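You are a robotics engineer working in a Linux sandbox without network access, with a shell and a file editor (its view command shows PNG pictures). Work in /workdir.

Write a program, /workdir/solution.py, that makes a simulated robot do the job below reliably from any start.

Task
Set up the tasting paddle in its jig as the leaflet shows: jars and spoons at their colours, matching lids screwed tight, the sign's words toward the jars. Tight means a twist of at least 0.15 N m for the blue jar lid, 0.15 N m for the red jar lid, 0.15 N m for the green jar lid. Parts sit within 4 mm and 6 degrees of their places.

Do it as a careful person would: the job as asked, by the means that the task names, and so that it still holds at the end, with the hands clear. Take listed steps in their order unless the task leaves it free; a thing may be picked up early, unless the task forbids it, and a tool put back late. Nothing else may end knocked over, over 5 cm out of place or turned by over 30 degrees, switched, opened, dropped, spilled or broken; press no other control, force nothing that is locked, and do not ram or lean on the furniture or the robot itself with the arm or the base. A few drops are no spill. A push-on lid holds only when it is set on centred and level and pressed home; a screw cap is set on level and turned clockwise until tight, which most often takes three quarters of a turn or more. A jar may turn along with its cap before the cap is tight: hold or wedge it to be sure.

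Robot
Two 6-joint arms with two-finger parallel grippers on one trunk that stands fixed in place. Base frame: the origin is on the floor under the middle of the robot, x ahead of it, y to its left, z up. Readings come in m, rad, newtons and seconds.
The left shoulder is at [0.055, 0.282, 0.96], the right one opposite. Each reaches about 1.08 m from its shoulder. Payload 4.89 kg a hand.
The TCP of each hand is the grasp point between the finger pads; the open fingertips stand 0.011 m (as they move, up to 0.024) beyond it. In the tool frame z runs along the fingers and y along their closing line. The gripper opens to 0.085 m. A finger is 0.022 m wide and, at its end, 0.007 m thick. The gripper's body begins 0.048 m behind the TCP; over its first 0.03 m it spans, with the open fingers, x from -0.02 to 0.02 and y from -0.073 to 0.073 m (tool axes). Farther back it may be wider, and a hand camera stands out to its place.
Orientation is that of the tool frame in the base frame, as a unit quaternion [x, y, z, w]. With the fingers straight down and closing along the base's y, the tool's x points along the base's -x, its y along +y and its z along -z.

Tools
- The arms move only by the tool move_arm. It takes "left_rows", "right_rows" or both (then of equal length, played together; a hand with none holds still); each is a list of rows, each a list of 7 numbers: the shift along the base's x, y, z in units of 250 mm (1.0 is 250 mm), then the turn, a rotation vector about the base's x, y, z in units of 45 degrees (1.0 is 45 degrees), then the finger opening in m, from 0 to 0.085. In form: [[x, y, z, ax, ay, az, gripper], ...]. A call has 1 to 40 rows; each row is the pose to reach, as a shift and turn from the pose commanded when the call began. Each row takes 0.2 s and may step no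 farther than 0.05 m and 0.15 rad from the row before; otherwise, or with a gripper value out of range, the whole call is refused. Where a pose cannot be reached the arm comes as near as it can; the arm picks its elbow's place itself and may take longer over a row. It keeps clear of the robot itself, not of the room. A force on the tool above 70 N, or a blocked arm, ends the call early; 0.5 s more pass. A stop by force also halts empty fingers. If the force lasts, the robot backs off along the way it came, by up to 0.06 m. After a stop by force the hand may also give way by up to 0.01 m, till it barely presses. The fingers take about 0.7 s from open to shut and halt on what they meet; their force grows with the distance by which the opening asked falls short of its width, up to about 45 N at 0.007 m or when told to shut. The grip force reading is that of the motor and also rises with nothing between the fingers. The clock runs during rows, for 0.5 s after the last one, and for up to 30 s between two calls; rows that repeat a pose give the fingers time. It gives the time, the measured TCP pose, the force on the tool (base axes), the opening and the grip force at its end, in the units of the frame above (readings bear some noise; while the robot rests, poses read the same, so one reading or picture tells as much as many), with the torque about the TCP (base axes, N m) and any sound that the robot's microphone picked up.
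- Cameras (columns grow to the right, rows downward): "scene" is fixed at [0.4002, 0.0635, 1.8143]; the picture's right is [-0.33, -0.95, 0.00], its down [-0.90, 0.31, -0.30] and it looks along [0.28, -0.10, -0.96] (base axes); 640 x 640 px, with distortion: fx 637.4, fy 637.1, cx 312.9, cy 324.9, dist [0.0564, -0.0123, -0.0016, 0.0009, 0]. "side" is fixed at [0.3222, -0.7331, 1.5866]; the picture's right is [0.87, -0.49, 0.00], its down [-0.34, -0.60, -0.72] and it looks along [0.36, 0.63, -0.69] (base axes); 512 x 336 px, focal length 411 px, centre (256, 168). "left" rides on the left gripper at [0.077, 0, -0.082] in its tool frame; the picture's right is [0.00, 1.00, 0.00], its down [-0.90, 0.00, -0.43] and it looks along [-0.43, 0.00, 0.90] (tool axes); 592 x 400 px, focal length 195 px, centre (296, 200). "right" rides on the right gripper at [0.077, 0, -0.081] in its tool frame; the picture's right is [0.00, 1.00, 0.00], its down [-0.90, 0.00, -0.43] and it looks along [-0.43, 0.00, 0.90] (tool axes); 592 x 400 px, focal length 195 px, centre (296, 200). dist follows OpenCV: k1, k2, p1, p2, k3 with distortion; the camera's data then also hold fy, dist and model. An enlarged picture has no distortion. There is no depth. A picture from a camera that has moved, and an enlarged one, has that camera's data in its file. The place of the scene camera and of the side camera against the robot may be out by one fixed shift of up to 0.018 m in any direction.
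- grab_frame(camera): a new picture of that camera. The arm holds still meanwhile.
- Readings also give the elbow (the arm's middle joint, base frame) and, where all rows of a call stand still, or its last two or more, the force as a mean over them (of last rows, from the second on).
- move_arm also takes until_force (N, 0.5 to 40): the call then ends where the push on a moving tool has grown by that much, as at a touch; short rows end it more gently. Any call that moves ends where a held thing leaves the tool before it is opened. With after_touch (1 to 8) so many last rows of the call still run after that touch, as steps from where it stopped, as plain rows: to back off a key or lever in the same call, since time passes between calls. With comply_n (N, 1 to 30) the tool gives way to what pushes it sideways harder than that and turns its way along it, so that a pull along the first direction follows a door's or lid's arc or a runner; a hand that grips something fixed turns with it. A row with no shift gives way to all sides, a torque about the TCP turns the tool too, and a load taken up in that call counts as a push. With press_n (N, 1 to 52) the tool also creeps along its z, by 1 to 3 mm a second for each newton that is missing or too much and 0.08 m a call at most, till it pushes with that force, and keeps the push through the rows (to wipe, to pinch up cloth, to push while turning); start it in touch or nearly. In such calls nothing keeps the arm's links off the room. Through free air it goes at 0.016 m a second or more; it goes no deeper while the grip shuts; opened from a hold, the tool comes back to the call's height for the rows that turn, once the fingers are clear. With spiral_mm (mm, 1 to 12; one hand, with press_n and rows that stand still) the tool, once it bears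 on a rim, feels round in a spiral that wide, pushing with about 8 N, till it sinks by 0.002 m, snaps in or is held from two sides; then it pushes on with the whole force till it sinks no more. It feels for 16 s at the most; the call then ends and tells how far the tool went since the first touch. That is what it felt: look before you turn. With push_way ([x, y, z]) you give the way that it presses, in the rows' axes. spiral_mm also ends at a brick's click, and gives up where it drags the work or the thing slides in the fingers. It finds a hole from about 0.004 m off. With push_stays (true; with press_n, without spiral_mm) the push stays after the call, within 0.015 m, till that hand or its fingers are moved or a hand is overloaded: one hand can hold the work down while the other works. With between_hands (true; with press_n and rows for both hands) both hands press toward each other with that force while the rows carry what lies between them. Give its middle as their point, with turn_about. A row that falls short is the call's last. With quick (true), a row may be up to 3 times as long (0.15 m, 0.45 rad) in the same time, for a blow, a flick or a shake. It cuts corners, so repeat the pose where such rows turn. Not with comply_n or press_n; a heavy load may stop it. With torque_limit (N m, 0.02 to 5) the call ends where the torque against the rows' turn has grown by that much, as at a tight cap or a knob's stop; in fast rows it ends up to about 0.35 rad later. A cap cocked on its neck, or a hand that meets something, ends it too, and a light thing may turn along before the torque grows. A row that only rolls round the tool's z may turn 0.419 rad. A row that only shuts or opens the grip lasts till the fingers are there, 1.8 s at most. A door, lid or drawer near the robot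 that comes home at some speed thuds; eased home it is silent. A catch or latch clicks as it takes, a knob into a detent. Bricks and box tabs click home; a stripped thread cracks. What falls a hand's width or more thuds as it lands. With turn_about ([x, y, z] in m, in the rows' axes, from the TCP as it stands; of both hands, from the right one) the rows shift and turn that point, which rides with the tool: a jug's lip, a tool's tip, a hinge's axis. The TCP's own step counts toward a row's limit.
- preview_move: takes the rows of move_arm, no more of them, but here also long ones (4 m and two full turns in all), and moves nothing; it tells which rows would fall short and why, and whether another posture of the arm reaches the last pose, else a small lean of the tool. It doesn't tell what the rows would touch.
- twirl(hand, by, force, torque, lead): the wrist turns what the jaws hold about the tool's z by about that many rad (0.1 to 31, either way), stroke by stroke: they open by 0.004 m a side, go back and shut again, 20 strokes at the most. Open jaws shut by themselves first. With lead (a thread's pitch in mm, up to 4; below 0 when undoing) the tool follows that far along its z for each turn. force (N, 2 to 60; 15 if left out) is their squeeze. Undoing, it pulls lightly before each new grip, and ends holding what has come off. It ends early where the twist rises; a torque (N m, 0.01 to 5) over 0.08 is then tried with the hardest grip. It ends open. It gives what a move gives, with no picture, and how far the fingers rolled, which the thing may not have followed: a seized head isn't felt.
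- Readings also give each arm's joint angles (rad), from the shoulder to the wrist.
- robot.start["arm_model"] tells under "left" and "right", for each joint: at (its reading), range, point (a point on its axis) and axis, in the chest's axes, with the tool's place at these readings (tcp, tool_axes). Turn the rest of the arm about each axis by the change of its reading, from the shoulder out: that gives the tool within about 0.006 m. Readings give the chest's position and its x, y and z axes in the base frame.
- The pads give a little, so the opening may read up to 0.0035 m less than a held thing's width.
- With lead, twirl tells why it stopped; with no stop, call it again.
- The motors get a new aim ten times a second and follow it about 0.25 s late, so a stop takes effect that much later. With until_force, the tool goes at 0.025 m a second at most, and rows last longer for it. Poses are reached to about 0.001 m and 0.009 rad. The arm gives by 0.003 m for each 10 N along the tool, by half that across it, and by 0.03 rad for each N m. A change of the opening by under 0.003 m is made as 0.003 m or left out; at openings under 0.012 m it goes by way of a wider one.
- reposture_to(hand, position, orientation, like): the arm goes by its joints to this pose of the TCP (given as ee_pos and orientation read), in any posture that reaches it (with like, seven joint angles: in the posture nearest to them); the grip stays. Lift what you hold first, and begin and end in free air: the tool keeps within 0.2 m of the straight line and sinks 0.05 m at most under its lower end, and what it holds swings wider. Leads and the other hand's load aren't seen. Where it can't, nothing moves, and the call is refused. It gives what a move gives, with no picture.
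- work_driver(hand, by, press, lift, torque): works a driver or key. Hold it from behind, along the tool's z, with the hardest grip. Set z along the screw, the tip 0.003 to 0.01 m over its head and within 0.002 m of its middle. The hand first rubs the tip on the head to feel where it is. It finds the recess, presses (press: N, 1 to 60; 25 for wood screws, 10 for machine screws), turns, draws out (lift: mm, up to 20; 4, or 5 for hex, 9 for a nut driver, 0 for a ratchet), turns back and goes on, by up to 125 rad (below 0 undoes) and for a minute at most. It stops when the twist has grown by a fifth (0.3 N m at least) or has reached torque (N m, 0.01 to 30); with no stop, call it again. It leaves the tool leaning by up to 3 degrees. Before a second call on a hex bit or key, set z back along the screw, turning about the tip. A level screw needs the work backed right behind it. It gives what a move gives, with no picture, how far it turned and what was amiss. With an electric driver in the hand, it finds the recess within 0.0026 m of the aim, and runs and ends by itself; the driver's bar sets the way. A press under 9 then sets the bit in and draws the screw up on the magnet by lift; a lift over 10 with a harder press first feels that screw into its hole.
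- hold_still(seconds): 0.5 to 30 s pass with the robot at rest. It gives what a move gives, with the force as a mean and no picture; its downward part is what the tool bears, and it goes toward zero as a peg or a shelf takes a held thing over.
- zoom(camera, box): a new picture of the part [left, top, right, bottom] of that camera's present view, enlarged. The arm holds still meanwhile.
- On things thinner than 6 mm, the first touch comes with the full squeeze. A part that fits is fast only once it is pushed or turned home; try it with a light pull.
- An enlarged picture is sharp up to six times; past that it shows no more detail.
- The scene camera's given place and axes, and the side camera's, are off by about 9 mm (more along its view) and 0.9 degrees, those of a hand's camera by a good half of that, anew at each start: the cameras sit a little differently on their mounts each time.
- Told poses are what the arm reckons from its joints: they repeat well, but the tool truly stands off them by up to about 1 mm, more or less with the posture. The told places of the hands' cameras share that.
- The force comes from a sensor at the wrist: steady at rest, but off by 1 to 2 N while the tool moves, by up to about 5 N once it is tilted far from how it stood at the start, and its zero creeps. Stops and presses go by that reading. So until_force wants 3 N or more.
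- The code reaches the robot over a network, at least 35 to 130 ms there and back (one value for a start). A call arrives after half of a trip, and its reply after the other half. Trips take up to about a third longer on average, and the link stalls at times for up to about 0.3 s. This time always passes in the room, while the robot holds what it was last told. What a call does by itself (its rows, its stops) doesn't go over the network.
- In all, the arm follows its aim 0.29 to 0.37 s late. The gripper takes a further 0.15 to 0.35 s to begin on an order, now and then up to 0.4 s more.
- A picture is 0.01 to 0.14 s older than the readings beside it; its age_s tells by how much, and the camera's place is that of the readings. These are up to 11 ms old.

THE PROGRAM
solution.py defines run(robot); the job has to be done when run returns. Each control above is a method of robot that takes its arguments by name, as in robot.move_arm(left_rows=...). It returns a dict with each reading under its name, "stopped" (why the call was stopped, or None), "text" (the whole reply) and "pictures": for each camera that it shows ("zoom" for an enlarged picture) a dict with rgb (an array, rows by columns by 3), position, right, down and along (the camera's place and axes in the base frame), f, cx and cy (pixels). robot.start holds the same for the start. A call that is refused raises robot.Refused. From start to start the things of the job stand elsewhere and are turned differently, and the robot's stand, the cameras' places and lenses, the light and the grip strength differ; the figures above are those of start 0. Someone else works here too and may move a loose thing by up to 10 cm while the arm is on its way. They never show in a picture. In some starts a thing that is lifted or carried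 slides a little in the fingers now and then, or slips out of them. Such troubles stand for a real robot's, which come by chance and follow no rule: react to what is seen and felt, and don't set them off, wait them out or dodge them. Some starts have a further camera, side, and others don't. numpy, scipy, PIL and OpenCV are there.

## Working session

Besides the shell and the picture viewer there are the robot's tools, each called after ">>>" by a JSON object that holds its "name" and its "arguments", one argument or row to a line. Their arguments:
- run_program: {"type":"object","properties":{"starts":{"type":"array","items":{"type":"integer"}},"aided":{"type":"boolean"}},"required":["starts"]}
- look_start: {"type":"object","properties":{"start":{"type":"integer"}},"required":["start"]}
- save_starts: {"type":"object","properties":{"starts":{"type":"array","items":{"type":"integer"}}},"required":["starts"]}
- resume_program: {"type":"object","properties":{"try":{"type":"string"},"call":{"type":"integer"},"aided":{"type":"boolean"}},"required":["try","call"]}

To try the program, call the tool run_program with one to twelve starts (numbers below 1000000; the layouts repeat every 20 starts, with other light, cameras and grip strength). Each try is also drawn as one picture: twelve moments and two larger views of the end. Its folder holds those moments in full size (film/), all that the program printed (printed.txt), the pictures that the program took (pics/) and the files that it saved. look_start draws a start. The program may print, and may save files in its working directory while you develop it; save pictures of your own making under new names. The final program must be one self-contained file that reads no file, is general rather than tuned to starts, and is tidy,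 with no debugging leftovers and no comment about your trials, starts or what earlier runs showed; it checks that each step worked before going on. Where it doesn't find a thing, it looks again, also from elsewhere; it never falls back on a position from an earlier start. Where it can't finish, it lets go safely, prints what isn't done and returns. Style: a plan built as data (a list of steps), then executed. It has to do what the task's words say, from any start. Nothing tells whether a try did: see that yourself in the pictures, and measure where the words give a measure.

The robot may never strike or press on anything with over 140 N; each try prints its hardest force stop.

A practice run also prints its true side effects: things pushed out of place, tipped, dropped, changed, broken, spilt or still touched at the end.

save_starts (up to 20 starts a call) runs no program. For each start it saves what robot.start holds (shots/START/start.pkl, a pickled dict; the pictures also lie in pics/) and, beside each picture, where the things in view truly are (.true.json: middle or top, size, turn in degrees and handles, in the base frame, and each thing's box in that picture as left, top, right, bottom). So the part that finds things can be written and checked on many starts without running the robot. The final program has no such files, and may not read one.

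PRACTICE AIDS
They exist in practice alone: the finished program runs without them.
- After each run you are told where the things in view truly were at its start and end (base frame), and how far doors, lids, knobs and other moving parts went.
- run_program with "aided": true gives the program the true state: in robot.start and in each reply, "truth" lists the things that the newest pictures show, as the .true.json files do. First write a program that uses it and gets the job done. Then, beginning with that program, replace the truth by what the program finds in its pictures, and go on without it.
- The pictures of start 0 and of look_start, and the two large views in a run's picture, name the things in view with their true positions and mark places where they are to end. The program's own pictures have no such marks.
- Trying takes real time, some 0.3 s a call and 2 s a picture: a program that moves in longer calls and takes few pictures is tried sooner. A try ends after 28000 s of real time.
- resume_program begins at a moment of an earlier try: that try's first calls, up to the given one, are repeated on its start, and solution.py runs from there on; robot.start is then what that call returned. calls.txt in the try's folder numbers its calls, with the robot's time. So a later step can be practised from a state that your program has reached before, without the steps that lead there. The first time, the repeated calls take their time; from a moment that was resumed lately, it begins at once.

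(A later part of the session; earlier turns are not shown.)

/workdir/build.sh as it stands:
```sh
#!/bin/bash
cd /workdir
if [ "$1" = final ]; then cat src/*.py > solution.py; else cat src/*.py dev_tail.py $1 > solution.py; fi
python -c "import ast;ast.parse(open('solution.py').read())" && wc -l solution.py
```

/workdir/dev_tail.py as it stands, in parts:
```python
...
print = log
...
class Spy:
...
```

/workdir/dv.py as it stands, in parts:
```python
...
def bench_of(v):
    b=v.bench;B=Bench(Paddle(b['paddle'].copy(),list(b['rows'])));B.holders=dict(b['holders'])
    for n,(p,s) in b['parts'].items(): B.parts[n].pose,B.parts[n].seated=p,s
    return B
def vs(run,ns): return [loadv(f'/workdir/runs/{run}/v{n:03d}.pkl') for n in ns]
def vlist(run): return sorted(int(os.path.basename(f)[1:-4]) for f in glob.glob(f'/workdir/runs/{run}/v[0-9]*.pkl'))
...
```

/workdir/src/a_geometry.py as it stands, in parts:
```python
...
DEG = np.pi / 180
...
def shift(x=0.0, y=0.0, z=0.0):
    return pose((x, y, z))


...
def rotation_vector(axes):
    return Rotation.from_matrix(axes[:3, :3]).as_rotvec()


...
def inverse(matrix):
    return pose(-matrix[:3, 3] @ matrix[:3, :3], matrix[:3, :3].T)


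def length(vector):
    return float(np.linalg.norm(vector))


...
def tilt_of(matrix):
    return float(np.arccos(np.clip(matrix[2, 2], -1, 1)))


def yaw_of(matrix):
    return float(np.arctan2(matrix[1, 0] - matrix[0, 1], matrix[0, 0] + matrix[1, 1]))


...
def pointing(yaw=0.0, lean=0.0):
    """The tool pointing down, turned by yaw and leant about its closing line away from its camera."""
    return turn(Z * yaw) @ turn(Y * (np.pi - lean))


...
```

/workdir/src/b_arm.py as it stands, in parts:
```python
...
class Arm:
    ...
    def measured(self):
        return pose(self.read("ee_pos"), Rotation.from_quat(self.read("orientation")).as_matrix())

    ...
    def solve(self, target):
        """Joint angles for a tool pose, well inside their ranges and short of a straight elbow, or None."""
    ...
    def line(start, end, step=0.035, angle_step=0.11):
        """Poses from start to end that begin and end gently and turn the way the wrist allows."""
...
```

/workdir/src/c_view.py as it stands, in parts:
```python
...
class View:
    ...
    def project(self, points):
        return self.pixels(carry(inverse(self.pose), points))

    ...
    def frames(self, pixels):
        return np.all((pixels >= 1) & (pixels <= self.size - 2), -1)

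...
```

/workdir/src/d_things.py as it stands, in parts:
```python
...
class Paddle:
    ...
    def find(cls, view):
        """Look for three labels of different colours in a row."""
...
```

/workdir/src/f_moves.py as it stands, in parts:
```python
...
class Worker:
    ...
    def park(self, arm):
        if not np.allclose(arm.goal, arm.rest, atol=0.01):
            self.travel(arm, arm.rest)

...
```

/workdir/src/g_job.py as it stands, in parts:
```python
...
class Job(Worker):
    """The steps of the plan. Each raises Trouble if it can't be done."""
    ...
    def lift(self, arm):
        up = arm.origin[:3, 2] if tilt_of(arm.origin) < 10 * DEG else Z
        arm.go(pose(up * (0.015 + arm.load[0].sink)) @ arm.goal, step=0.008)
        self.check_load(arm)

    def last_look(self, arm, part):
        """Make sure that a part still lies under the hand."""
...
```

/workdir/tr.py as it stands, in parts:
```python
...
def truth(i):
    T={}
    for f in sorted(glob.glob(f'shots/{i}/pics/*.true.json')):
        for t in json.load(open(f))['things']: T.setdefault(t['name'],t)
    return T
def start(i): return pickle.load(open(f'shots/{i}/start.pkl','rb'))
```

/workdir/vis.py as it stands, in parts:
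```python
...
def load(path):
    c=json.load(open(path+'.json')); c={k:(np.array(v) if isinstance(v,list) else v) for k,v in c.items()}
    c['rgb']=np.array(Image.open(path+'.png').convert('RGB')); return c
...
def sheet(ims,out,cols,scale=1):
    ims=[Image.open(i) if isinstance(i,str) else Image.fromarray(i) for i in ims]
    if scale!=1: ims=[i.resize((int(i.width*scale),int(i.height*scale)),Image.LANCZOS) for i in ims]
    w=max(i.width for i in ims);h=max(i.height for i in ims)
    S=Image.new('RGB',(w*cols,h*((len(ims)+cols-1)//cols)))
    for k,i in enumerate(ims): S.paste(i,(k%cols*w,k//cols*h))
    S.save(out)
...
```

View /workdir/tmp/a.png

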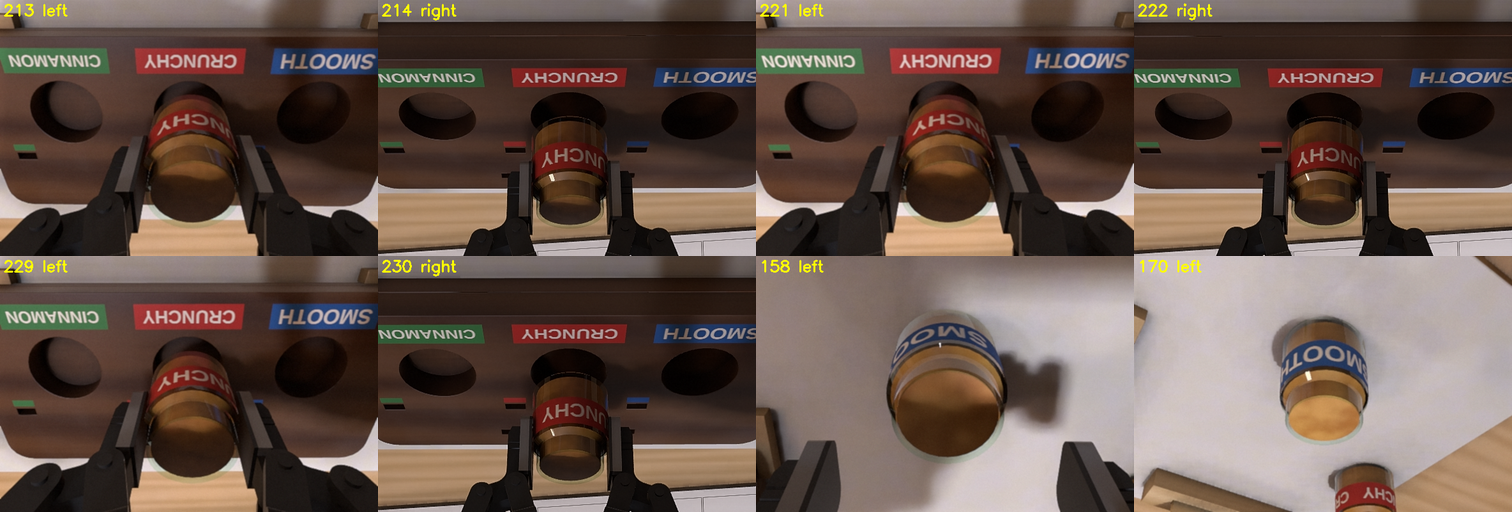

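```bash
cd /workdir && python - <<'EOF'
from dv import *
for run,n in (('014_start4',214),('014_start4',213),('014_start7',297),('014_start7',296-1),('014_start0',642)):
    try:
        v=vs(run,[n])[0]
        print(run,n,[ (g[:3,3].round(3), round(yaw_of(g@pointing())/DEG), round(tilt_of(g@pointing())/DEG)) for g in v.goals])
        pickle.dump(v.goals,open(f'tmp/g_{run}_{n}.pkl','wb'))
    except Exception as e: print(e)
EOF
cat > x1.py <<'EOF'
def run(robot):
    job = Job(Spy(robot)); L, R = job.arms
    def rows(arm, poses): return {f"{arm.side}_rows": [[*((e[:3,3]-arm.goal[:3,3])/.25), *(rotation_vector(e[:3,:3]@arm.goal[:3,:3].T)/(45*DEG)), arm.grip] for e in poses]}
    def go(arm, T, **k):
        p = robot.preview_move(**rows(arm, arm.line(arm.goal, T, .035)[:40])); builtins.print("PREVIEW", {k: v for k, v in p.items() if k not in ("text",) and not k.startswith(("left", "right", "chest"))}, p["text"][:700])
        r = arm.go(T, **k); builtins.print("GO", arm.side, r, arm.measured[:3,3], T[:3,3], arm.reading["text"][:400].replace("\n"," | "))
    for a in job.arms: job.park(a)
    g = pickle.load(open('/workdir/tmp/g_014_start4_214.pkl','rb'))
    up = shift(z=.1)
    go(L, up@g[0]); go(R, up@g[1]); go(L, up@shift(z=-.03)@g[0], step=.0025, until_force=5)
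    go(R, R.rest); go(L, up@shift(y=.078)@g[0]); go(R, up@shift(y=.078)@g[1]); go(R, R.rest)
    go(L, shift(.93,.03,.95)@pointing(90*DEG,30*DEG)); go(L, shift(1.0,.03,1.05)@pointing(0)); go(L, L.rest)
EOF
./build.sh x1.py
```

```text
014_start4 214 [(array([0.694, 0.075, 0.832]), 0, 0), (array([0.477, 0.077, 1.012]), 0, 44)]
014_start4 213 [(array([0.694, 0.075, 0.832]), 0, 0), (array([0.477, 0.077, 1.012]), 0, 44)]
014_start7 297 [(array([ 0.845, -0.017,  0.968]), 35, 35), (array([ 0.45, -0.5 ,  1.05]), 0, 0)]
014_start7 295 [(array([0.844, 0.072, 0.968]), -35, 35), (array([ 0.45, -0.5 ,  1.05]), 0, 0)]
014_start0 642 [(array([0.45, 0.5 , 1.05]), 0, 0), (array([ 0.857, -0.335,  0.888]), -90, 3)]
1521 solution.py
```

>>> {"name": "run_program", "arguments": {
  "starts": [4],
  "aided": true
}}

```text
start 4: the program ran to its end; ended at 53 s after 22 calls; force stops 0; side effects: none; picture: runs/015_start4/film.png
truly, at the start (base frame, m): blue sample jar middle [0.61, 0.3, 0.773], turned 129.0 degrees; blue tasting spoon middle [0.763, -0.245, 0.798], turned -90.0 degrees; red sample jar middle [0.693, 0.404, 0.773], turned -122.0 degrees; red tasting spoon middle [0.763, -0.125, 0.798], turned -90.0 degrees; green sample jar middle [0.513, 0.258, 0.77], turned 34.0 degrees; green tasting spoon middle [0.763, -0.185, 0.798], turned -90.0 degrees; tasting sign middle [0.783, 0.335, 0.8], turned -90.0 degrees; blue jar lid middle [0.563, -0.094, 0.755], turned -180.0 degrees; red jar lid middle [0.624, -0.281, 0.755], turned -16.0 degrees; green jar lid middle [0.629, -0.155, 0.755], turned 10.0 degrees; walnut paddle middle [0.71, 0.075, 0.761], turned -90.0 degrees; tasting board middle [0.675, 0.075, 0.752], turned -90.0 degrees
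truly, at the end (base frame, m): blue sample jar middle [0.61, 0.3, 0.773], turned 129.0 degrees; blue tasting spoon middle [0.763, -0.245, 0.798], turned -90.0 degrees; red sample jar middle [0.693, 0.404, 0.773], turned -122.0 degrees; red tasting spoon middle [0.763, -0.125, 0.798], turned -90.0 degrees; green sample jar middle [0.513, 0.258, 0.77], turned 34.0 degrees; green tasting spoon middle [0.763, -0.185, 0.798], turned -90.0 degrees; tasting sign middle [0.783, 0.335, 0.8], turned -90.0 degrees; blue jar lid middle [0.563, -0.094, 0.755], turned -180.0 degrees; red jar lid middle [0.624, -0.281, 0.755], turned -16.0 degrees; green jar lid middle [0.629, -0.155, 0.755], turned 10.0 degrees; orange t-shirt middle [0.665, -0.628, 0.768], its own corners (two of the hem, then the upper outer ends) [[0.667, -0.584, 0.742], [0.655, -0.654, 0.741], [0.731, -0.605, 0.751], [0.695, -0.554, 0.741]], the middle of its top edge [0.699, -0.572, 0.754], 19% lying open
_top_z': [0.748, 0.847]}, {'name': 'red sample jar', 'centre': [0.693, 0.404, 0.773], 'size': [0.044, 0.044, 0.05], 'yaw': -122.0, 'tilt': 0, 'foot_top_z': [0.748, 0.798]}, {'name': 'red tasting spoon', 'centre': [0.763, -0.125, 0.798], 'size': [0.024, 0.006, 0.099], 'yaw': -90.0, 'tilt': 2, 'foot_top_z': [0.748, 0.847]}, {'name': 'green sample jar', 'centre': [0.513, 0.258, 0.77], 'size': [0.044, 0.044, 0.05], 'yaw': 34.0, 'tilt': 19, 'foot_top_z': [0.737, 0.804]}, {'name': 'green tasting spoon', 'centre': [0.763, -0.185, 0.798], 'size': [0.024, 0.006, 0.099], 'yaw': -90.0, 'tilt': 2, 'foot_top_z': [0.748, 0.847]}, {'name': 'tasting sign', 'centre': [0.783, 0.335, 0.8], 'size': [0.09, 0.005, 0.105], 'yaw': -90.0, 'tilt': 2, 'foot_top_z': [0.748, 0.853]}, {'name': 'blue jar lid', 'centre': [0.563, -0.094, 0.755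], 'size': [0.046, 0.046, 0.014], 'yaw': -180.0, 'tilt': 0, 'foot_top_z': [0.748, 0.762]}, {'name': 'red jar lid', 'centre': [0.624, -0.281, 0.755], 'size': [0.046, 0.046, 0.014], 'yaw': -16.0, 'tilt': 0, 'foot_top_z': [0.748, 0.762]}, {'name': 'green jar lid', 'centre': [0.629, -0.155, 0.755], 'size': [0.046, 0.046, 0.014], 'yaw': 10.0, 'tilt': 0, 'foot_top_z': [0.748, 0.762]}, {'name': 'tasting leaflet', 'centre': [1.009, 0.109, 0.873], 'size': [0.42, 0.193, 0.265], 'yaw': -82.0, 'tilt': 0, 'foot_top_z': [0.74, 1.005]}, {'name': 'walnut paddle', 'centre': [0.71, 0.075, 0.761], 'size': [0.27, 0.13, 0.026], 'yaw': -90.0, 'tilt': 0, 'foot_top_z': [0.748, 0.774]}, {'name': 'tasting board', 'centre': [0.675, 0.075, 0.752], 'size': [0.72, 0.3, 0.024], 'yaw': -90.0, 'tilt': 0, 'foot_top_z': [0.74, 0.764]}, {'name': 'orange t-shirt', 'centre': [0.665, -0.628, 0.768], 'corners': [[0.648, -0.495, 0.743], [0.582, -0.601, 0.759], [0.69, -0.736, 0.765], [0.759, -0.586, 0.742]], 'top_z': 0.814, 'own_corners': [[0.667, -0.584, 0.742], [0.655, -0.654, 0.741], [0.731, -0.605, 0.751], [0.695, -0.554, 0.741]], 'lies_open': 0.19, 'neck': [0.699, -0.572, 0.754]}], 'pictures': {}} every row is in reach
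GO left None [0.4504 0.5007 1.0501] [0.45 0.5  1.05] t: 53.5 | left_ee_pos: [0.4504, 0.5007, 1.0501] | left_orientation: [-0.003, 1.0, 0.001, 0.001] | left_ft_force: [0.3, -0.2, -0.1] | left_wrist_torque: [0.03, 0.05, 0.0] | left_opening: 0.0852 | left_grasp_force: 0.0 | left_joint angles: [-0.546, -0.26, 0.0, 2.033, 1.777, 1.571, -0.541] | left_elbow: [-0.0299, 0.3572, 1.3711] | right_ee_pos: [0.45, -0.4999, 1.0498] | right_orientation: [-0.002, 1.0, 0.0, 0.004] | right
```

```bash
cd /workdir && python - <<'EOF'
import re
for l in open('runs/015_start4/printed.txt'):
    if l.startswith('PREVIEW'): print('PREVIEW', re.sub(r"'truth': \[.*\}\], ", "", l)[7:600].rstrip())
    elif l.startswith('GO'): print(l[:110], '...', l[l.find('left_joint'):][:80].rstrip())
    else: print(l[:300].rstrip())
EOF
python - <<'EOF'
import pickle,numpy as np
s=pickle.load(open('/workdir/shots/4/start.pkl','rb'))
print(s['arm_model']['left'])
EOF
```

```text
PREVIEW  {'stopped': None, 'every row is in reach': '', 'pictures': {}} every row is in reach
GO left None [0.6936 0.075  0.9317] [0.6936 0.0752 0.932 ] t: 12.9 | left_ee_pos: [0.6936, 0.075, 0.9317] | le ... left_joint angles: [0.312, 0.604, 0.0, 1.321, 1.923, 1.571, 0.312] | left_elbow:
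PREVIEW  {'stopped': None, 'every row is in reach': '', 'pictures': {}} every row is in reach
GO right None [0.4773 0.0764 1.1115] [0.4774 0.0765 1.1117] t: 18.4 | left_ee_pos: [0.6936, 0.0752, 0.9318] |  ... left_joint angles: [0.311, 0.604, 0.0, 1.321, 1.925, 1.571, 0.312] | left_elbow:
PREVIEW  {'stopped': None, 'every row is in reach': '', 'pictures': {}} every row is in reach
GO left None [0.6939 0.0752 0.9023] [0.6936 0.0752 0.902 ] t: 22.8 | left_ee_pos: [0.6939, 0.0752, 0.9023] | l ... left_joint angles: [0.311, 0.63, 0.0, 1.356, 1.986, 1.571, 0.312] | left_elbow:
PREVIEW  {'stopped': None, 'every row is in reach': '', 'pictures': {}} every row is in reach
GO right None [ 0.4498 -0.4997  1.0497] [ 0.45 -0.5   1.05] t: 28.2 | left_ee_pos: [0.6939, 0.0752, 0.9024] |  ... left_joint angles: [0.311, 0.63, 0.0, 1.356, 1.986, 1.571, 0.312] | left_elbow:
PREVIEW  {'stopped': None, 'every row is in reach': '', 'pictures': {}} every row is in reach
GO left None [0.6933 0.1535 0.9323] [0.6936 0.1532 0.932 ] t: 30.1 | left_ee_pos: [0.6933, 0.1535, 0.9323] | l ... left_joint angles: [0.202, 0.525, 0.0, 1.447, 1.972, 1.571, 0.202] | left_elbow:
PREVIEW  {'stopped': None, 'pictures': {}} right hand would fall short: row 23, 24, 25 (row 23: the arm would meet the other arm; short by 0.014 m and 0.017 rad; no clear posture reaches the last pose from here; it does with the tool turned by [0.0, 0.262, 0.0] rad about the base axes)
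GO right the arm fell short [0.476  0.1217 1.1087] [0.4774 0.1545 1.1117] t: 35.5 | left_ee_pos: [0.6933, 0.15 ... left_joint angles: [0.202, 0.525, 0.0, 1.447, 1.972, 1.571, 0.202] | left_elbow:
PREVIEW  {'stopped': None, 'every row is in reach': '', 'pictures': {}} every row is in reach
GO right None [ 0.45   -0.5     1.0498] [ 0.45 -0.5   1.05] t: 41.3 | left_ee_pos: [0.6933, 0.1535, 0.9323] |  ... left_joint angles: [0.202, 0.525, 0.0, 1.447, 1.972, 1.571, 0.202] | left_elbow:
PREVIEW  {'stopped': None, 'pictures': {}} left hand would fall short: row 19, 20, 21, 22, 23, 24, 25 (row 19: joint 3 at its end (1 is at the shoulder); short by 0.012 m and 0.07 rad; no clear posture reaches the last pose from here)
GO left the arm fell short [0.8745 0.0595 0.9462] [0.93 0.03 0.95] t: 46.0 | left_ee_pos: [0.8745, 0.0595, 0.9 ... left_joint angles: [0.372, 1.295, 0.0, 0.035, 1.33, 1.969, 1.581] | left_elbow:
PREVIEW  {'stopped': None, 'pictures': {}} left hand would fall short: row 4, 5, 6, 7, 8, 9, 10, 11, 12, 13, 14, 15, 16, 17, 18, 19, 20 (row 4: joint 3 at its end (1 is at the shoulder); short by 0.007 m and 0.035 rad; no clear posture reaches the last pose from here)
GO left the arm fell short [0.8868 0.0566 0.9573] [1.   0.03 1.05] t: 47.6 | left_ee_pos: [0.8868, 0.0566, 0.9 ... left_joint angles: [0.358, 1.281, 0.0, 0.042, 1.388, 1.92, 1.405] | left_elbow:
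PREVIEW  {'stopped': None, 'every row is in reach': '', 'pictures': {}} every row is in reach
GO left None [0.4504 0.5007 1.0501] [0.45 0.5  1.05] t: 53.5 | left_ee_pos: [0.4504, 0.5007, 1.0501] | left_or ... left_joint angles: [-0.546, -0.26, 0.0, 2.033, 1.777, 1.571, -0.541] | left_elbo
{'at': [-0.1487, -0.05725, 0.0, 1.92108, 1.86314, 1.5708, -0.14835], 'range': [[-2.96706, 2.96706], [-1.65806, 1.95477], [0.0, 0.0], [0.03491, 2.86234], [-1.15192, 4.76475], [-2.96706, 2.96706], [-3.05433, 3.05433]], 'point': [[0.06, 0.42, 0.0], [0.0804, 0.2835, 0.0], [0.0804, 0.2835, 0.0], [0.037, 0.4095, 0.4243], [0.4082, 0.4651, 0.3111], [0.427, 0.3395, 0.3111], [0.5258, 0.3542, 0.211]], 'axis': [[0.0, 0.0, -1.0], [-0.1481, 0.989, 0.0], [0.0, 0.0, 0.0], [-0.1481, 0.989, 0.0], [0.1481, -0.989, 0.0], [0.989, 0.1481, -0.0006], [0.0006, 0.0001, 1.0]], 'slides': [False, False, False, False, False, False, False], 'tcp': [0.5257, 0.3542, 0.069], 'tool_axes': [[-1.0, -0.0004, 0.0006], [-0.0004, 1.0, -0.0001], [-0.0006, -0.0001, -1.0]]}
```

```bash
cd /workdir && grep -v -E "anchor|stroke|follow|witness|until_force" runs/014_start7/printed.txt | cut -c1-170 | sed -n '1,200p' | grep -v "^\[[3-8][0-9] .*  at " | head -90
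```

```text
[17 40] calib left [0.8608 0.0267 0.7754] -0.04 [ 2.2 -2.2 10.7] [1.0425 1.0079 0.9487]
[26 67] calib right [0.8585 0.0246 0.7729] -0.16 [ 1.2 -7.5 -5.3] [1.0556 1.     0.9444]
[36 102] route blue jar left lean 0 pick yaw 0 place yaw 0 open 0.062 direct
[41 126] route blue jar left lean 0 pick yaw 0 place yaw 0 open 0.062 direct
[44 133]   last look [0.87]
[51 151]   held blue jar shift [ 1.9 -0.2 -0.7] rot [0.2 1.4 0. ] [0.842 0.103 0.814] err [-1.3  0.5  0.9] tilt 1.4/0 [0.88 0.76]
[54 159]   ! move_arm {'press_n': 8, 'spiral_mm': 3, 'push_way': [0, 0, -1]} stopped in row 4 (left hand): it sank and bears again, or is held from two sides; the command
[55 165]   inserted, left [-0.   0.1  0.7] [0.5 0.6 1.4]
[61 177] confirm blue jar [ 0.7  0.9 -0.6] 1.6 [0.72 0.69] [0.844 0.105 0.783] err [-0.7  1.6 -0.4] tilt 1.6/0
[61 177] route red jar left lean 0 pick yaw -2 place yaw 0 open 0.062 direct
[65 187] route red jar left lean 0 pick yaw 0 place yaw 0 open 0.062 direct
[68 194]   last look [0.93]
[75 214]   held red jar shift [ 1.7 -0.4  1.1] rot [-0.2  0.9  0. ] [0.842 0.025 0.812] err [-1.2  0.3  0.1] tilt 0.9/1 [0.84 0.75]
[78 238]   ! move_arm {'press_n': 8, 'spiral_mm': 3, 'push_way': [0, 0, -1]}   ['the left tool went since the first touch: [-0.0018, -0.0002, -0.0002]']
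[79 243]   inserted, left [-1.5 -0.9 -0.1] [6.8 3.3 6.2]
[85 256] confirm red jar [-0.7 -0.4  0.6] 1.0 [0.83 0.85] [0.843 0.025 0.784] err [-0.3  1.3  0.7] tilt 1.0/0
[85 256] route green jar left lean 10 pick yaw 0 place yaw -15 open 0.062 direct
[89 268] route green jar left lean 10 pick yaw 0 place yaw -15 open 0.062 direct
[92 275]   last look [0.91]
[99 294]   held green jar shift [ 0.7 -2.1  0.1] rot [-0.1  0.1  0. ] [ 0.842 -0.054  0.813] err [0.1 0.9 1. ] tilt 0.2/0 [0.9  0.58]
[102 304]   inserted, left [-2.6 -1.1 -3.8] [ 0.4 -0.1  2.1]
[108 316] confirm green jar [0.2 0.1 0.7] 1.5 [0.77 0.83] [ 0.843 -0.052  0.784] err [-0.6  0.8  0.9] tilt 1.5/0
[108 316] route blue lid left lean 0 pick yaw -3 place yaw 0 open 0.064 direct
[112 327]   at blue lid [ 0.674 -0.193  0.755] err [1.7 1.5 1.5] tilt 20.8/20
[112 327] route blue lid left lean 0 pick yaw 1 place yaw 0 open 0.064 direct
[115 332]   last look [0.62]
[122 352]   held blue lid shift [0.6 0.1 1.6] rot [0.2 1.  0. ] [0.843 0.104 0.83 ] err [ 1.   0.8 -0.5] tilt 1.0/1 [0.79 0.87]
[125 363]   inserted, left [ 0.2 -0.3 -1. ] [0.5 0.  2.6]
[147 428] confirm blue lid [-0.2  1.   0.2] 3.5 [1.   0.95] [0.843 0.105 0.805] err [0.5 0.7 0.4] tilt 3.5/0
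[147 428] route red lid right lean 0 pick yaw 0 place yaw 0 open 0.064 relay
[152 448]   at red lid [ 0.835 -0.318  0.754] err [-1.5  0.2 -1.1] tilt 0.2/0
[152 448] route red lid right lean 0 pick yaw 0 place yaw 0 open 0.064 relay
[155 460]   last look [0.97]
[162 481] route red lid left lean 0 pick yaw 0 place yaw 0 open 0.064 direct
[167 497]   at red lid [0.727 0.027 0.756] err [0.8 1.4 1.2] tilt 1.1/0
[167 497] route red lid left lean 0 pick yaw 0 place yaw 0 open 0.064 direct
[170 504]   last look [0.95]
[177 521]   held red lid shift [ 0.6 -0.6  3.5] rot [-0.1 -0.9 -0. ] [0.843 0.025 0.828] err [ 0.9  0.1 -0.4] tilt 0.9/0 [0.82 0.85]
[180 532]   inserted, left [-0.  -0.2 -5.7] [ 1.  -0.4  2. ]
[202 596] confirm red lid [-0.2  0.5  0.5] 2.5 [0.82 1.  ] [0.843 0.026 0.806] err [0.2 0.2 0.6] tilt 2.5/0
[202 596] route green lid right lean 0 pick yaw 0 place yaw 0 open 0.064 direct
[207 612]   at green lid [ 0.833 -0.201  0.754] err [-1.5  0.3 -0.8] tilt 0.2/0
[207 612] route green lid right lean 0 pick yaw 0 place yaw 0 open 0.064 direct
[210 620]   last look [0.92]
[217 637]   held green lid shift [-1.5 -0.   0.4] rot [ 0.  -0.3  0. ] [ 0.845 -0.052  0.831] err [-0.3 -0.3 -0.2] tilt 0.3/0 [0.87 0.88]
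[220 648]   inserted, left [-0.2  0.8 -0.6] [ 0.3 -0.9  0.4]
[242 713] confirm green lid [-0.5  0.7  0.3] 1.8 [0.96 0.89] [ 0.843 -0.052  0.805] err [-0.3 -0.7  0.4] tilt 1.8/0
[242 713] blue spoon: there is no way to take it
[242 713] blue spoon: there is no way to take it
[242 713] blue spoon: there is no way to take it
[242 713] blue spoon: there is no way to take it
[242 713] blue spoon: there is no way to take it
[242 713] blue spoon: there is no way to take it
[242 713] blue spoon: there is no way to take it
[242 713] route red spoon right lean 20 pick yaw 87 place yaw 90 open 0.024 direct
[246 727]   at red spoon [ 0.911 -0.174  0.797] err [-2.  -0.2  0.3] tilt 2.6/3
[246 727] route red spoon right lean 20 pick yaw 90 place yaw 90 open 0.024 direct
[249 738]   last look [0.71]
[256 755]   held red spoon shift [-0.1 -0.9 -1. ] rot [ 0.   0.4 -0. ] [ 0.878 -0.009  0.839] err [ 0.5 -0.6  0.6] tilt 0.4/0 [0.96 0.96]
[259 766]   inserted, left [-0.4  0.4 -5.1] [ 0.  -0.9  1.1]
[265 779] confirm red spoon [2.1 0.1 1. ] 3.1 [0.94 0.95] [ 0.88  -0.008  0.809] err [-0.4 -0.4  1.6] tilt 3.1/3
[265 779] green spoon: there is no way to take it
[265 779] green spoon: there is no way to take it
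[265 779] green spoon: there is no way to take it
[265 779] green spoon: there is no way to take it
[265 779] green spoon: there is no way to take it
[265 779] green spoon: there is no way to take it
[265 779] green spoon: there is no way to take it
[265 779] route sign left lean 30 pick yaw 90 place yaw 90 open 0.023 direct
[270 801]   at sign [0.933 0.287 0.801] err [1.3 1.5 1.2] tilt 2.7/3
[270 801] route sign left lean 30 pick yaw 89 place yaw 90 open 0.023 direct
[273 809]   last look [1. 1.]
[280 827]   held sign shift [ 1.2 -0.   2.3] rot [-0.1 -0.1  0.1] [0.908 0.023 0.839] err [ 1.7 -0.7 -0.8] tilt 0.2/0 [0.98]
[283 836]   ! move_arm {'press_n': 8, 'spiral_mm': 3, 'push_way': [0, 0, -1]} stopped in row 4 (left hand): it sank and bears again, or is held from two sides; the comman
[284 842]   inserted, left [ 0.2  0.1 -7.2] [ 0.  -1.6  2.5]
[287 849] sign: the left arm was stopped on its way: the arm fell short
[287 849] route sign left lean 30 pick yaw 90 place yaw 90 open 0.023 direct
[291 861]   at sign [0.908 0.028 0.812] err [-0.1  2.3  1.5] tilt 0.3/0
[291 861] route sign left lean 30 pick yaw 90 place yaw 90 open 0.023 direct
[293 867] sign: the left arm was stopped on its way: the arm fell short
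[293 867] route sign left lean 30 pick yaw 90 place yaw 90 open 0.023 direct
[297 878]   at sign [0.908 0.028 0.812] err [-0.1  2.1  1.6] tilt 0.3/0
[297 878] route sign left lean 30 pick yaw 90 place yaw 90 open 0.023 direct
[298 881] sign: the left arm was stopped on its way: the arm fell short
[298 881] route sign left lean 30 pick yaw 90 place yaw 90 open 0.023 direct
[302 892]   at sign [0.908 0.028 0.811] err [0.3 2.2 1.3] tilt 0.2/0
[302 892] route sign left lean 30 pick yaw 90 place yaw 90 open 0.023 direct
[303 896] sign: the left arm was stopped on its way: the arm fell short
[303 896] route sign left lean 30 pick yaw 90 place yaw 90 open 0.023 direct
[307 906]   at sign [0.908 0.028 0.811] err [0.  2.  1.5] tilt 0.2/0
```

```bash
cd /workdir && grep -v -E "anchor|stroke|follow|witness|until_force|  at " runs/014_start13/printed.txt | cut -c1-150 | head -120 | grep -v -E "last look|route"
```

```text
[17 35] calib left [0.7092 0.1262 0.7758] 0.23 [ 5.5  0.  -5.3] [1.0379 0.9979 0.9602]
[32 72] calib right [0.7118 0.1249 0.7744] 0.25 [1.1 1.1 2.4] [1.0463 0.9967 0.9564]
[55 157] blue jar: the right arm was stopped on its way: the arm fell short
[72 211] blue jar: the right arm was stopped on its way: the arm fell short
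[89 264] blue jar: the right arm was stopped on its way: the arm fell short
[106 316] blue jar: the right arm was stopped on its way: the arm fell short
[123 369] blue jar: the right arm was stopped on its way: the arm fell short
[140 423] blue jar: the right arm was stopped on its way: the arm fell short
[157 475] blue jar: the right arm was stopped on its way: the arm fell short
[174 530] red jar: the right arm was stopped on its way: the arm fell short
[191 586] red jar: the right arm was stopped on its way: the arm fell short
[208 642] red jar: the right arm was stopped on its way: the arm fell short
[225 697] red jar: the right arm was stopped on its way: the arm fell short
[242 752] red jar: the right arm was stopped on its way: the arm fell short
[259 808] red jar: the right arm was stopped on its way: the arm fell short
[276 864] red jar: the right arm was stopped on its way: the arm fell short
[295 917]   held green jar shift [-1.  -0.1  0.2] rot [-0.   0.2  0. ] [0.696 0.047 0.814] err [0.7 0.4 1.9] tilt 0.2/0 [0.81 0.69]
[298 928]   inserted, left [0.2 0.4 0.3] [-0.6 -0.5  0.8]
[304 941] confirm green jar [ 0.5 -0.2  0.7] 1.3 [0.79 0.87] [0.695 0.047 0.785] err [0.2 0.3 1.7] tilt 1.3/0
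[318 979]   held green lid shift [-0.7 -0.6  0.8] rot [-0.1  0.9 -0. ] [0.695 0.047 0.831] err [ 1.4 -0.2  0.3] tilt 0.9/0 [0.89 0.91]
[321 991]   inserted, left [ 0.4 -0.5 -1.3] [-0.5 -0.4  0.9]
[343 1056] confirm green lid [-0.1  0.1  0.1] 3.2 [0.95 0.98] [0.695 0.048 0.806] err [ 0.6 -0.4  1.2] tilt 3.2/0
[358 1099]   held blue spoon shift [ 1.1 -1.7 -1.7] rot [-0.2 -0.4 -0. ] [0.727 0.17  0.84 ] err [0.6 0.4 2.5] tilt 0.4/0 [0.77 0.6 ]
[361 1109]   inserted, left [-1.2  0.5  1.1] [-0.4 -0.3  0.5]
[367 1125] confirm blue spoon [0.1 0.1 0.8] 0.1 [0.99 0.96] [0.728 0.17  0.809] err [ 0.4 -0.3  2.4] tilt 0.1/0
[382 1168]   held red spoon shift [ 0.  -0.6 -0.4] rot [ 0.  -0.2 -0.1] [0.729 0.092 0.839] err [ 1.3 -0.4  2. ] tilt 0.2/0 [0.8 0.9]
[385 1186]   ! move_arm {'press_n': 8, 'spiral_mm': 3, 'push_way': [0, 0, -1]}   []
[390 1190]   held red spoon shift [ 0.1 -0.1 -5.8] rot [-0.3  0.1 -0. ] [0.729 0.092 0.844] err [0.8 0.5 1.4] tilt 0.4/0 [0.85 0.89]
[393 1192]   held red spoon shift [ 1.  -0.4  0.3] rot [-0.2 -0.2 -0. ] [0.729 0.091 0.838] err [ 1.1 -0.4  1.3] tilt 0.2/0 [0.92 0.84]
[396 1211]   ! move_arm {'press_n': 8, 'spiral_mm': 3, 'push_way': [0, 0, -1]}   []
[401 1216]   held red spoon shift [-0.2 -0.3  0. ] rot [-0.3  0.7 -0. ] [0.729 0.092 0.839] err [ 0.9 -0.2  1.6] tilt 0.8/1 [0.92 0.88]
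[404 1234]   ! move_arm {'press_n': 8, 'spiral_mm': 3, 'push_way': [0, 0, -1]}   []
[405 1240]   inserted, left [ 0.2 -0.5  3.9] [-0.5 -0.1  0.4]
[411 1256] confirm red spoon [-0.1  0.2  0.8] 0.1 [0.99 0.96] [0.729 0.092 0.809] err [ 0.6 -0.2  2.4] tilt 0.1/0
[425 1291]   held green spoon shift [-1.5  0.7  0.8] rot [-0.1 -0.   0.3] [0.73  0.012 0.838] err [0.7 0.  2.1] tilt 0.2/0 [0.96 0.94]
[428 1302]   inserted, left [0.3 0.2 0.8] [-0.9 -0.2  1.4]
[434 1315] confirm green spoon [ 1.8 -0.5  0.9] 2.9 [0.88 0.97] [0.731 0.013 0.81 ] err [0.8 0.1 2.5] tilt 2.9/3
[448 1352]   held sign shift [-0.7  1.   0.2] rot [ 0.  -0.2  0.1] [0.76  0.125 0.841] err [1.5 0.  0.4] tilt 0.2/0 [1.]
[451 1369]   ! move_arm {'press_n': 8, 'spiral_mm': 3, 'push_way': [0, 0, -1]}   []
[456 1373]   held sign shift [-0.3  0.4  0.9] rot [0.  0.3 0. ] [0.759 0.125 0.841] err [ 1.9  0.5 -0.3] tilt 0.3/0 [1.]
[459 1390]   ! move_arm {'press_n': 8, 'spiral_mm': 3, 'push_way': [0, 0, -1]}   []
[464 1394]   held sign shift [-0.5  0.2 -0.4] rot [-0.  -0.3  0. ] [0.759 0.125 0.842] err [ 1.8  0.2 -0. ] tilt 0.3/0 [1.]
[467 1411]   ! move_arm {'press_n': 8, 'spiral_mm': 3, 'push_way': [0, 0, -1]}   []
[468 1413] sign: it did not go into its seat
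[481 1452] Traceback (most recent call last):
  File "solution.py", line 1489, in run
    try: _run(Spy(robot))
         ~~~~^^^^^^^^^^^^
  File "solution.py", line 1402, in run
    action(job, *arguments)
    ~~~~~~^^^^^^^^^^^^^^^^^
  File "solution.py", line 1087, in install
    if self.attempt(part):
       ~~~~~~~~~~~~^^^^^^
  File "solution.py", line 1101, in attempt
    if not self.measure(arm, part):
           ~~~~~~~~~~~~^^^^^^^^^^^
  File "solution.py", line 995, in measure
    if self.bench.refit(part, views):
```

```bash
cd /workdir && grep -n -E "left the tool|slipped|thud|sound" runs/014_start*/printed.txt | cut -c1-200; sed -n '/^\[158 /,/^\[170 /p;/^\[324 /,/^\[336 /p;/^\[417 /,/^\[430 /p' runs/014_start4/printed.txt | cut -c1-200; grep -E "held|inserted" runs/014_start4/printed.txt | tail -9 | cut -c1-170; sed -n '/^\[601 /,/^\[605 /p' runs/014_start0/printed.txt | cut -c1-250;  sed -n '/^\[177 /,/^\[180 /p' runs/014_start7/printed.txt | cut -c1-250
```

```text
runs/014_start4/printed.txt:58:[162 476]   ! move_arm {} stopped in row 5 (left hand): the held thing left the tool; the commanded pose is now the measured one  
runs/014_start4/printed.txt:59:[162 476] blue jar: the left arm was stopped on its way: stopped in row 5 (left hand): the held thing left the tool; the commanded pose is now the measured one
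runs/014_start4/printed.txt:142:[327 956]   ! move_arm {} stopped in row 7 (left hand): the held thing left the tool; the commanded pose is now the measured one  
runs/014_start4/printed.txt:143:[328 962] red jar: it slipped out of the fingers
runs/014_start4/printed.txt:193:[420 1220]   ! move_arm {} stopped in row 7 (left hand): the held thing left the tool; the commanded pose is now the measured one  
runs/014_start4/printed.txt:194:[421 1226] red jar: it slipped out of the fingers
runs/014_start4/printed.txt:444:[883 2551] Not done: red jar (it slipped out of the fingers).
[158 466]   last look [0.84]
[162 476]   ! move_arm {} stopped in row 5 (left hand): the held thing left the tool; the commanded pose is now the measured one  
[162 476] blue jar: the left arm was stopped on its way: stopped in row 5 (left hand): the held thing left the tool; the commanded pose is now the measured one
[166 484]   at sign [0.782 0.333 0.801] err [-1.4 -1.9  1. ] tilt 1.7/2
[166 484]   at red jar [0.692 0.403 0.773] err [-1.  -0.9  0.5] tilt 2.6/0
[166 484]   at blue jar [0.604 0.305 0.774] err [-1.7 -0.4  0.6] tilt 2.8/0
[166 484] route blue jar left lean 0 pick yaw 0 place yaw 0 open 0.062 direct
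[170 498]   at blue jar [0.605 0.305 0.773] err [-1.1 -0.4  0.2] tilt 1.1/0
[324 949]   last look [0.89]
[327 956]   ! move_arm {} stopped in row 7 (left hand): the held thing left the tool; the commanded pose is now the measured one  
[328 962] red jar: it slipped out of the fingers
[332 971]   at sign [0.782 0.333 0.801] err [-1.5 -2.   1.2] tilt 1.7/2
[332 971]   at blue jar [0.604 0.304 0.774] err [-2.   0.1  1. ] tilt 2.9/0
[332 971]   at red jar [0.691 0.405 0.774] err [-1.2 -1.5  0.8] tilt 2.7/0
[332 971] route red jar left lean 0 pick yaw 0 place yaw 0 open 0.062 direct
[336 983]   at red jar [0.691 0.406 0.773] err [-1.5 -0.6  0.2] tilt 0.6/0
[417 1212]   last look [0.87]
[420 1220]   ! move_arm {} stopped in row 7 (left hand): the held thing left the tool; the commanded pose is now the measured one  
[421 1226] red jar: it slipped out of the fingers
[425 1235]   at sign [0.782 0.333 0.801] err [-1.4 -2.   0.8] tilt 1.8/2
[425 1235]   at blue jar [0.604 0.304 0.774] err [-2.2  0.2  0.5] tilt 3.6/0
[425 1235]   at red jar [0.689 0.406 0.773] err [-0.2 -0.7  0.3] tilt 2.1/0
[430 1250]   at red lid [ 0.625 -0.282  0.756] err [ 1.4 -0.6  1.1] tilt 2.0/0
[798 2319]   held blue spoon shift [ 0.8 -0.9  4.5] rot [ 0.1 -0.2  0.1] [0.727 0.12  0.833] err [-0.1  0.   1.2] tilt 0.2/1 [0.96 0.7 ]
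[801 2321]   held blue spoon shift [-0.1  0.   0.6] rot [ 0.4 -1.   0. ] [0.728 0.119 0.837] err [-0.1  0.2  1.2] tilt 1.0/1 [0.98 0.72]
[804 2331]   inserted, left [-0.8  0.4 -1.2] [ 0.  -1.   0.7]
[825 2388]   held red spoon shift [-0.6 -1.2 -0.5] rot [0.3 0.4 0.1] [0.729 0.042 0.838] err [0.1 0.8 0.2] tilt 0.5/0 [0.98 0.9 ]
[828 2399]   inserted, left [1.7 1.  0.1] [ 0.7 -0.3 -0.2]
[849 2452]   held green spoon shift [ 0.2 -0.5  0.9] rot [-0.1 -0.1 -0.1] [ 0.727 -0.037  0.837] err [0.4 0.4 0.8] tilt 0.2/0 [1.   0.55]
[852 2464]   inserted, left [0.1 0.2 0.7] [ 0.4 -1.2  0.9]
[873 2518]   held sign shift [-0.3  0.3  0.4] rot [ 0.  -0.   0.1] [0.758 0.075 0.84 ] err [ 0.6  0.5 -0.7] tilt 0.0/0 [1.]
[876 2530]   inserted, left [ 0.1  0.1 -0.9] [ 0.6 -0.3  0.6]
[601 1724]     anchor 600 [-0.9  1.5  0. ] [0.96]
[601 1724]     anchor 601 [1.1 0.7 0. ] [0.91]
[601 1724]   held blue spoon shift [-1.4 -0.3 -1.5] rot [-0.1  0.7 -0. ] [ 0.827 -0.033  0.839] err [ 0.1 -1.8  0.9] tilt 0.7/0 [0.89 0.5 ]
[603 1729]   ! move_arm {'until_force': 5} stopped in row 11 (right hand): the force on the tool changed by as much as was asked; the commanded pose now lies on the row's line, as far along as   
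[604 1748]   ! move_arm {'press_n': 8, 'spiral_mm': 3, 'push_way': [0, 0, -1]}   ['the right tool went since the first touch: [0.0006, -0.0011, -0.0002]']
[605 1753]   inserted, left [ 0.7 -1.3 -4.2] [0.  2.5 6.1]
[177 521]     anchor 176 [0.1 1.4 1.2] [0.93]
[177 521]     anchor 177 [-0.5 -0.5 -1.8] [0.78]
[177 521]   held red lid shift [ 0.6 -0.6  3.5] rot [-0.1 -0.9 -0. ] [0.843 0.025 0.828] err [ 0.9  0.1 -0.4] tilt 0.9/0 [0.82 0.85]
[179 527]   ! move_arm {'until_force': 5} stopped in row 16 (left hand): the force on the tool changed by as much as was asked; the commanded pose now lies on the row's line, as far along as t  
[180 532]   inserted, left [-0.  -0.2 -5.7] [ 1.  -0.4  2. ]
```

```bash
cd /workdir && cat > t11.py <<'EOF'
from dv import *
class R: pass
def job_of(run,s,n):
    r=R(); r.start=pickle.load(open(f'/workdir/shots/{s%20}/start.pkl','rb')); j=Job(r); v=vs(run,[n])[0]; j.bench=bench_of(v)
    for a,g in zip(j.arms,v.goals): a.goal=g
    return j,v
if __name__=='__main__':
  for run,s in (('014_start7',7),('014_start0',0)):
    for n in vlist(run):
        j,v=job_of(run,s,n) if n==vlist(run)[0] else (j,vs(run,[n])[0])
        i=int(v.side=='right')
        e=inverse(v.goals[i]@j.arms[i].mount)@v.told
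        d=(v.told@inverse(j.arms[i].mount)-v.goals[i])[:3,3]
        if length(d)>.0015: print(run,n,v.side,v.goals[i][:3,3],(d*1e3).round(1),(rotation_vector(e)/DEG).round(1), (lambda q: q is not None and q[3].round(2))(j.arms[i].solve(v.goals[i])))
        if n>330: break
EOF
python t11.py
```

```text
014_start7 17 left [0.8453 0.1087 0.9484] [1.5 0.6 0.1] [-0.2  0.1  0.1] 0.88
014_start7 83 left [0.7675 0.0774 0.9584] [-3.  -1.3 -4.8] [ 0.8 -0.5  0.1] 1.6
014_start7 85 left [ 0.7689 -0.028   0.9584] [-1.1 -1.2 -4.7] [ 0.7 -0.5  0.2] 1.04
014_start7 87 left [0.6366 0.2945 0.9295] [-2.6 -1.3 -4.8] [ 0.6 -0.4 -0.1] 2.18
014_start7 89 left [0.6379 0.2056 0.9295] [-1.9 -1.5 -4.7] [ 0.7 -0.4 -0.1] 1.95
014_start7 92 left [0.6895 0.2508 0.8427] [-2.6 -1.4 -4.8] [ 0.6 -0.3 -0. ] 1.8
014_start7 98 left [ 0.8409 -0.0517  0.8335] [-2.5 -1.2 -4.9] [ 0.6 -0.6  0.1] 0.69
014_start7 145 left [0.7677 0.1554 0.9804] [-0.4  0.2 -5.5] [0.1 0.1 0.1] 1.67
014_start7 147 left [0.7691 0.05   0.9804] [ 0.7  0.4 -5.6] [-0.1 -0.3 -0.1] 1.23
014_start7 165 left [0.6601 0.0696 0.9111] [-0.5 -0.2 -5.5] [0.3 0.1 0.1] 1.92
014_start7 167 left [ 0.6614 -0.0193  0.9111] [ 0.9 -0.3 -5.5] [-0.  -0.3 -0.2] 1.44
014_start7 170 left [0.7268 0.0274 0.8226] [ 0.4 -0.4 -5.6] [ 0.2 -0.  -0.1] 1.22
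014_start7 176 left [0.8434 0.0257 0.8486] [-0.  -0.2 -5.1] [-0.   0.1 -0.3] 0.62
014_start7 200 left [0.7675 0.0774 0.9804] [ 0.2  0.3 -6.9] [0.1 0.  0.3] 1.57
014_start7 202 left [ 0.7689 -0.028   0.9804] [ 1.1 -0.8 -6.6] [-0.1  0.   0.1] 1.01
014_start7 217 left [0.6346 0.0022 1.0468] [ 0.2 -0.6 -6.9] [-0.  -0.2  0. ] 1.8
014_start7 240 right [ 0.7681 -0.1047  0.9821] [-0.4  0.1 -5.2] [-0.2 -0.1  0.2] 1.61
014_start7 242 right [0.7683 0.0004 0.9821] [-0.1 -0.5 -5.6] [-0.   0.   0.1] 1.1
014_start7 244 right [ 0.8485 -0.2199  0.9557] [-0.9 -0.  -4.9] [-0.2 -0.2  0.1] 1.48
014_start7 246 right [ 0.8487 -0.1313  0.9557] [-0.9 -0.3 -5.4] [-0.1  0.2 -0. ] 1.16
014_start7 249 right [ 0.9067 -0.1969  0.8873] [-1.2  0.4 -5.3] [-0.4  0.1 -0.1] 0.81
014_start7 255 right [ 0.8775 -0.0138  0.8809] [-1.2  0.5 -5.3] [ 0.   0.1 -0. ] 0.59
014_start7 256 left [ 0.6619 -0.0098  1.0108] [ 0.1 -0.5 -6.8] [-0.   0.1  0.1] 1.69
014_start7 268 left [0.8696 0.33   0.9587] [-1.  -0.2 -7.2] [0.2 0.4 0.1] 1.44
014_start7 270 left [0.8709 0.2412 0.9587] [ 0.9 -0.2 -6.6] [ 0.1 -0.1  0.2] 1.26
014_start7 273 left [0.9291 0.3202 0.8926] [ 0.6  0.1 -6.2] [-0.2  0.3  0.1] 0.72
014_start7 279 left [0.9077 0.0334 0.8888] [ 0.6  0.1 -6.1] [-0.2  0.3  0.2] 0.52
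014_start0 62 right [ 0.6806 -0.3102  1.0428] [-1.4 -0.7  0.1] [-0.1 -0.1  0. ] 1.54
014_start0 132 left [0.6012 0.3151 1.0414] [ 1.  -0.9 -0.7] [-0.3  0.1  0. ] 2.13
014_start0 163 right [ 0.6806 -0.3102  1.0428] [-1.5 -0.2  0.6] [ 0.1  0.2 -0.1] 1.54
014_start0 191 right [ 0.603  -0.466   1.0428] [-1.3  0.4  0.9] [ 0.2  0.3 -0.1] 2.07
014_start0 325 right [ 0.6806 -0.3102  1.0428] [-1.6 -0.2  0.5] [ 0.2  0.4 -0.4] 1.54
```

```bash
cd /workdir
cat > t12.py <<'EOF'
from t11 import *
ims=[]
for run,s in (('014_start0',0),('014_start4',4)):
    ns=[n for n in vlist(run) if 29<n<85]
    T=None
    for n in ns:
        v=vs(run,[n])[0]; t=v.truth.get('green sample jar')
        if t is None: continue
        c=np.array(t['centre']); u=v.project(c)
        if v.frames(u):
            print(run,n,v.side,u.round(),t['tilt'],t['yaw'], round(length(v.eye-c),2))
            x,y=u.astype(int); im=cv2.copyMakeBorder(v.rgb,60,60,60,60,0)[y:y+120,x:x+120]
            im=cv2.resize(im,None,fx=2.5,fy=2.5,interpolation=cv2.INTER_CUBIC); cv2.putText(im,f'{s} {n}',(5,24),0,.8,(255,255,0),2); ims.append(im)
sheet(ims,'tmp/a.png',6,.8)
EOF
python t12.py
```

```text
014_start0 31 left [107.  93.] 13 115.0 0.39
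014_start0 33 left [382.   7.] 13 115.0 0.34
014_start0 41 left [293. 209.] 13 115.0 0.44
014_start0 43 left [277. 199.] 13 115.0 0.43
014_start0 53 left [546. 245.] 13 115.0 0.53
014_start0 55 left [ 6. 30.] 13 115.0 0.39
014_start0 75 left [384. 110.] 13 115.0 0.38
014_start0 77 left [223. 100.] 13 115.0 0.37
014_start4 33 left [ 77. 135.] 19 34.0 0.41
014_start4 43 left [290. 253.] 19 34.0 0.47
014_start4 45 left [234. 224.] 19 34.0 0.45
014_start4 48 right [339. 389.] 19 34.0 0.79
014_start4 55 left [507. 225.] 19 34.0 0.49
014_start4 77 left [265.  67.] 19 34.0 0.35
```

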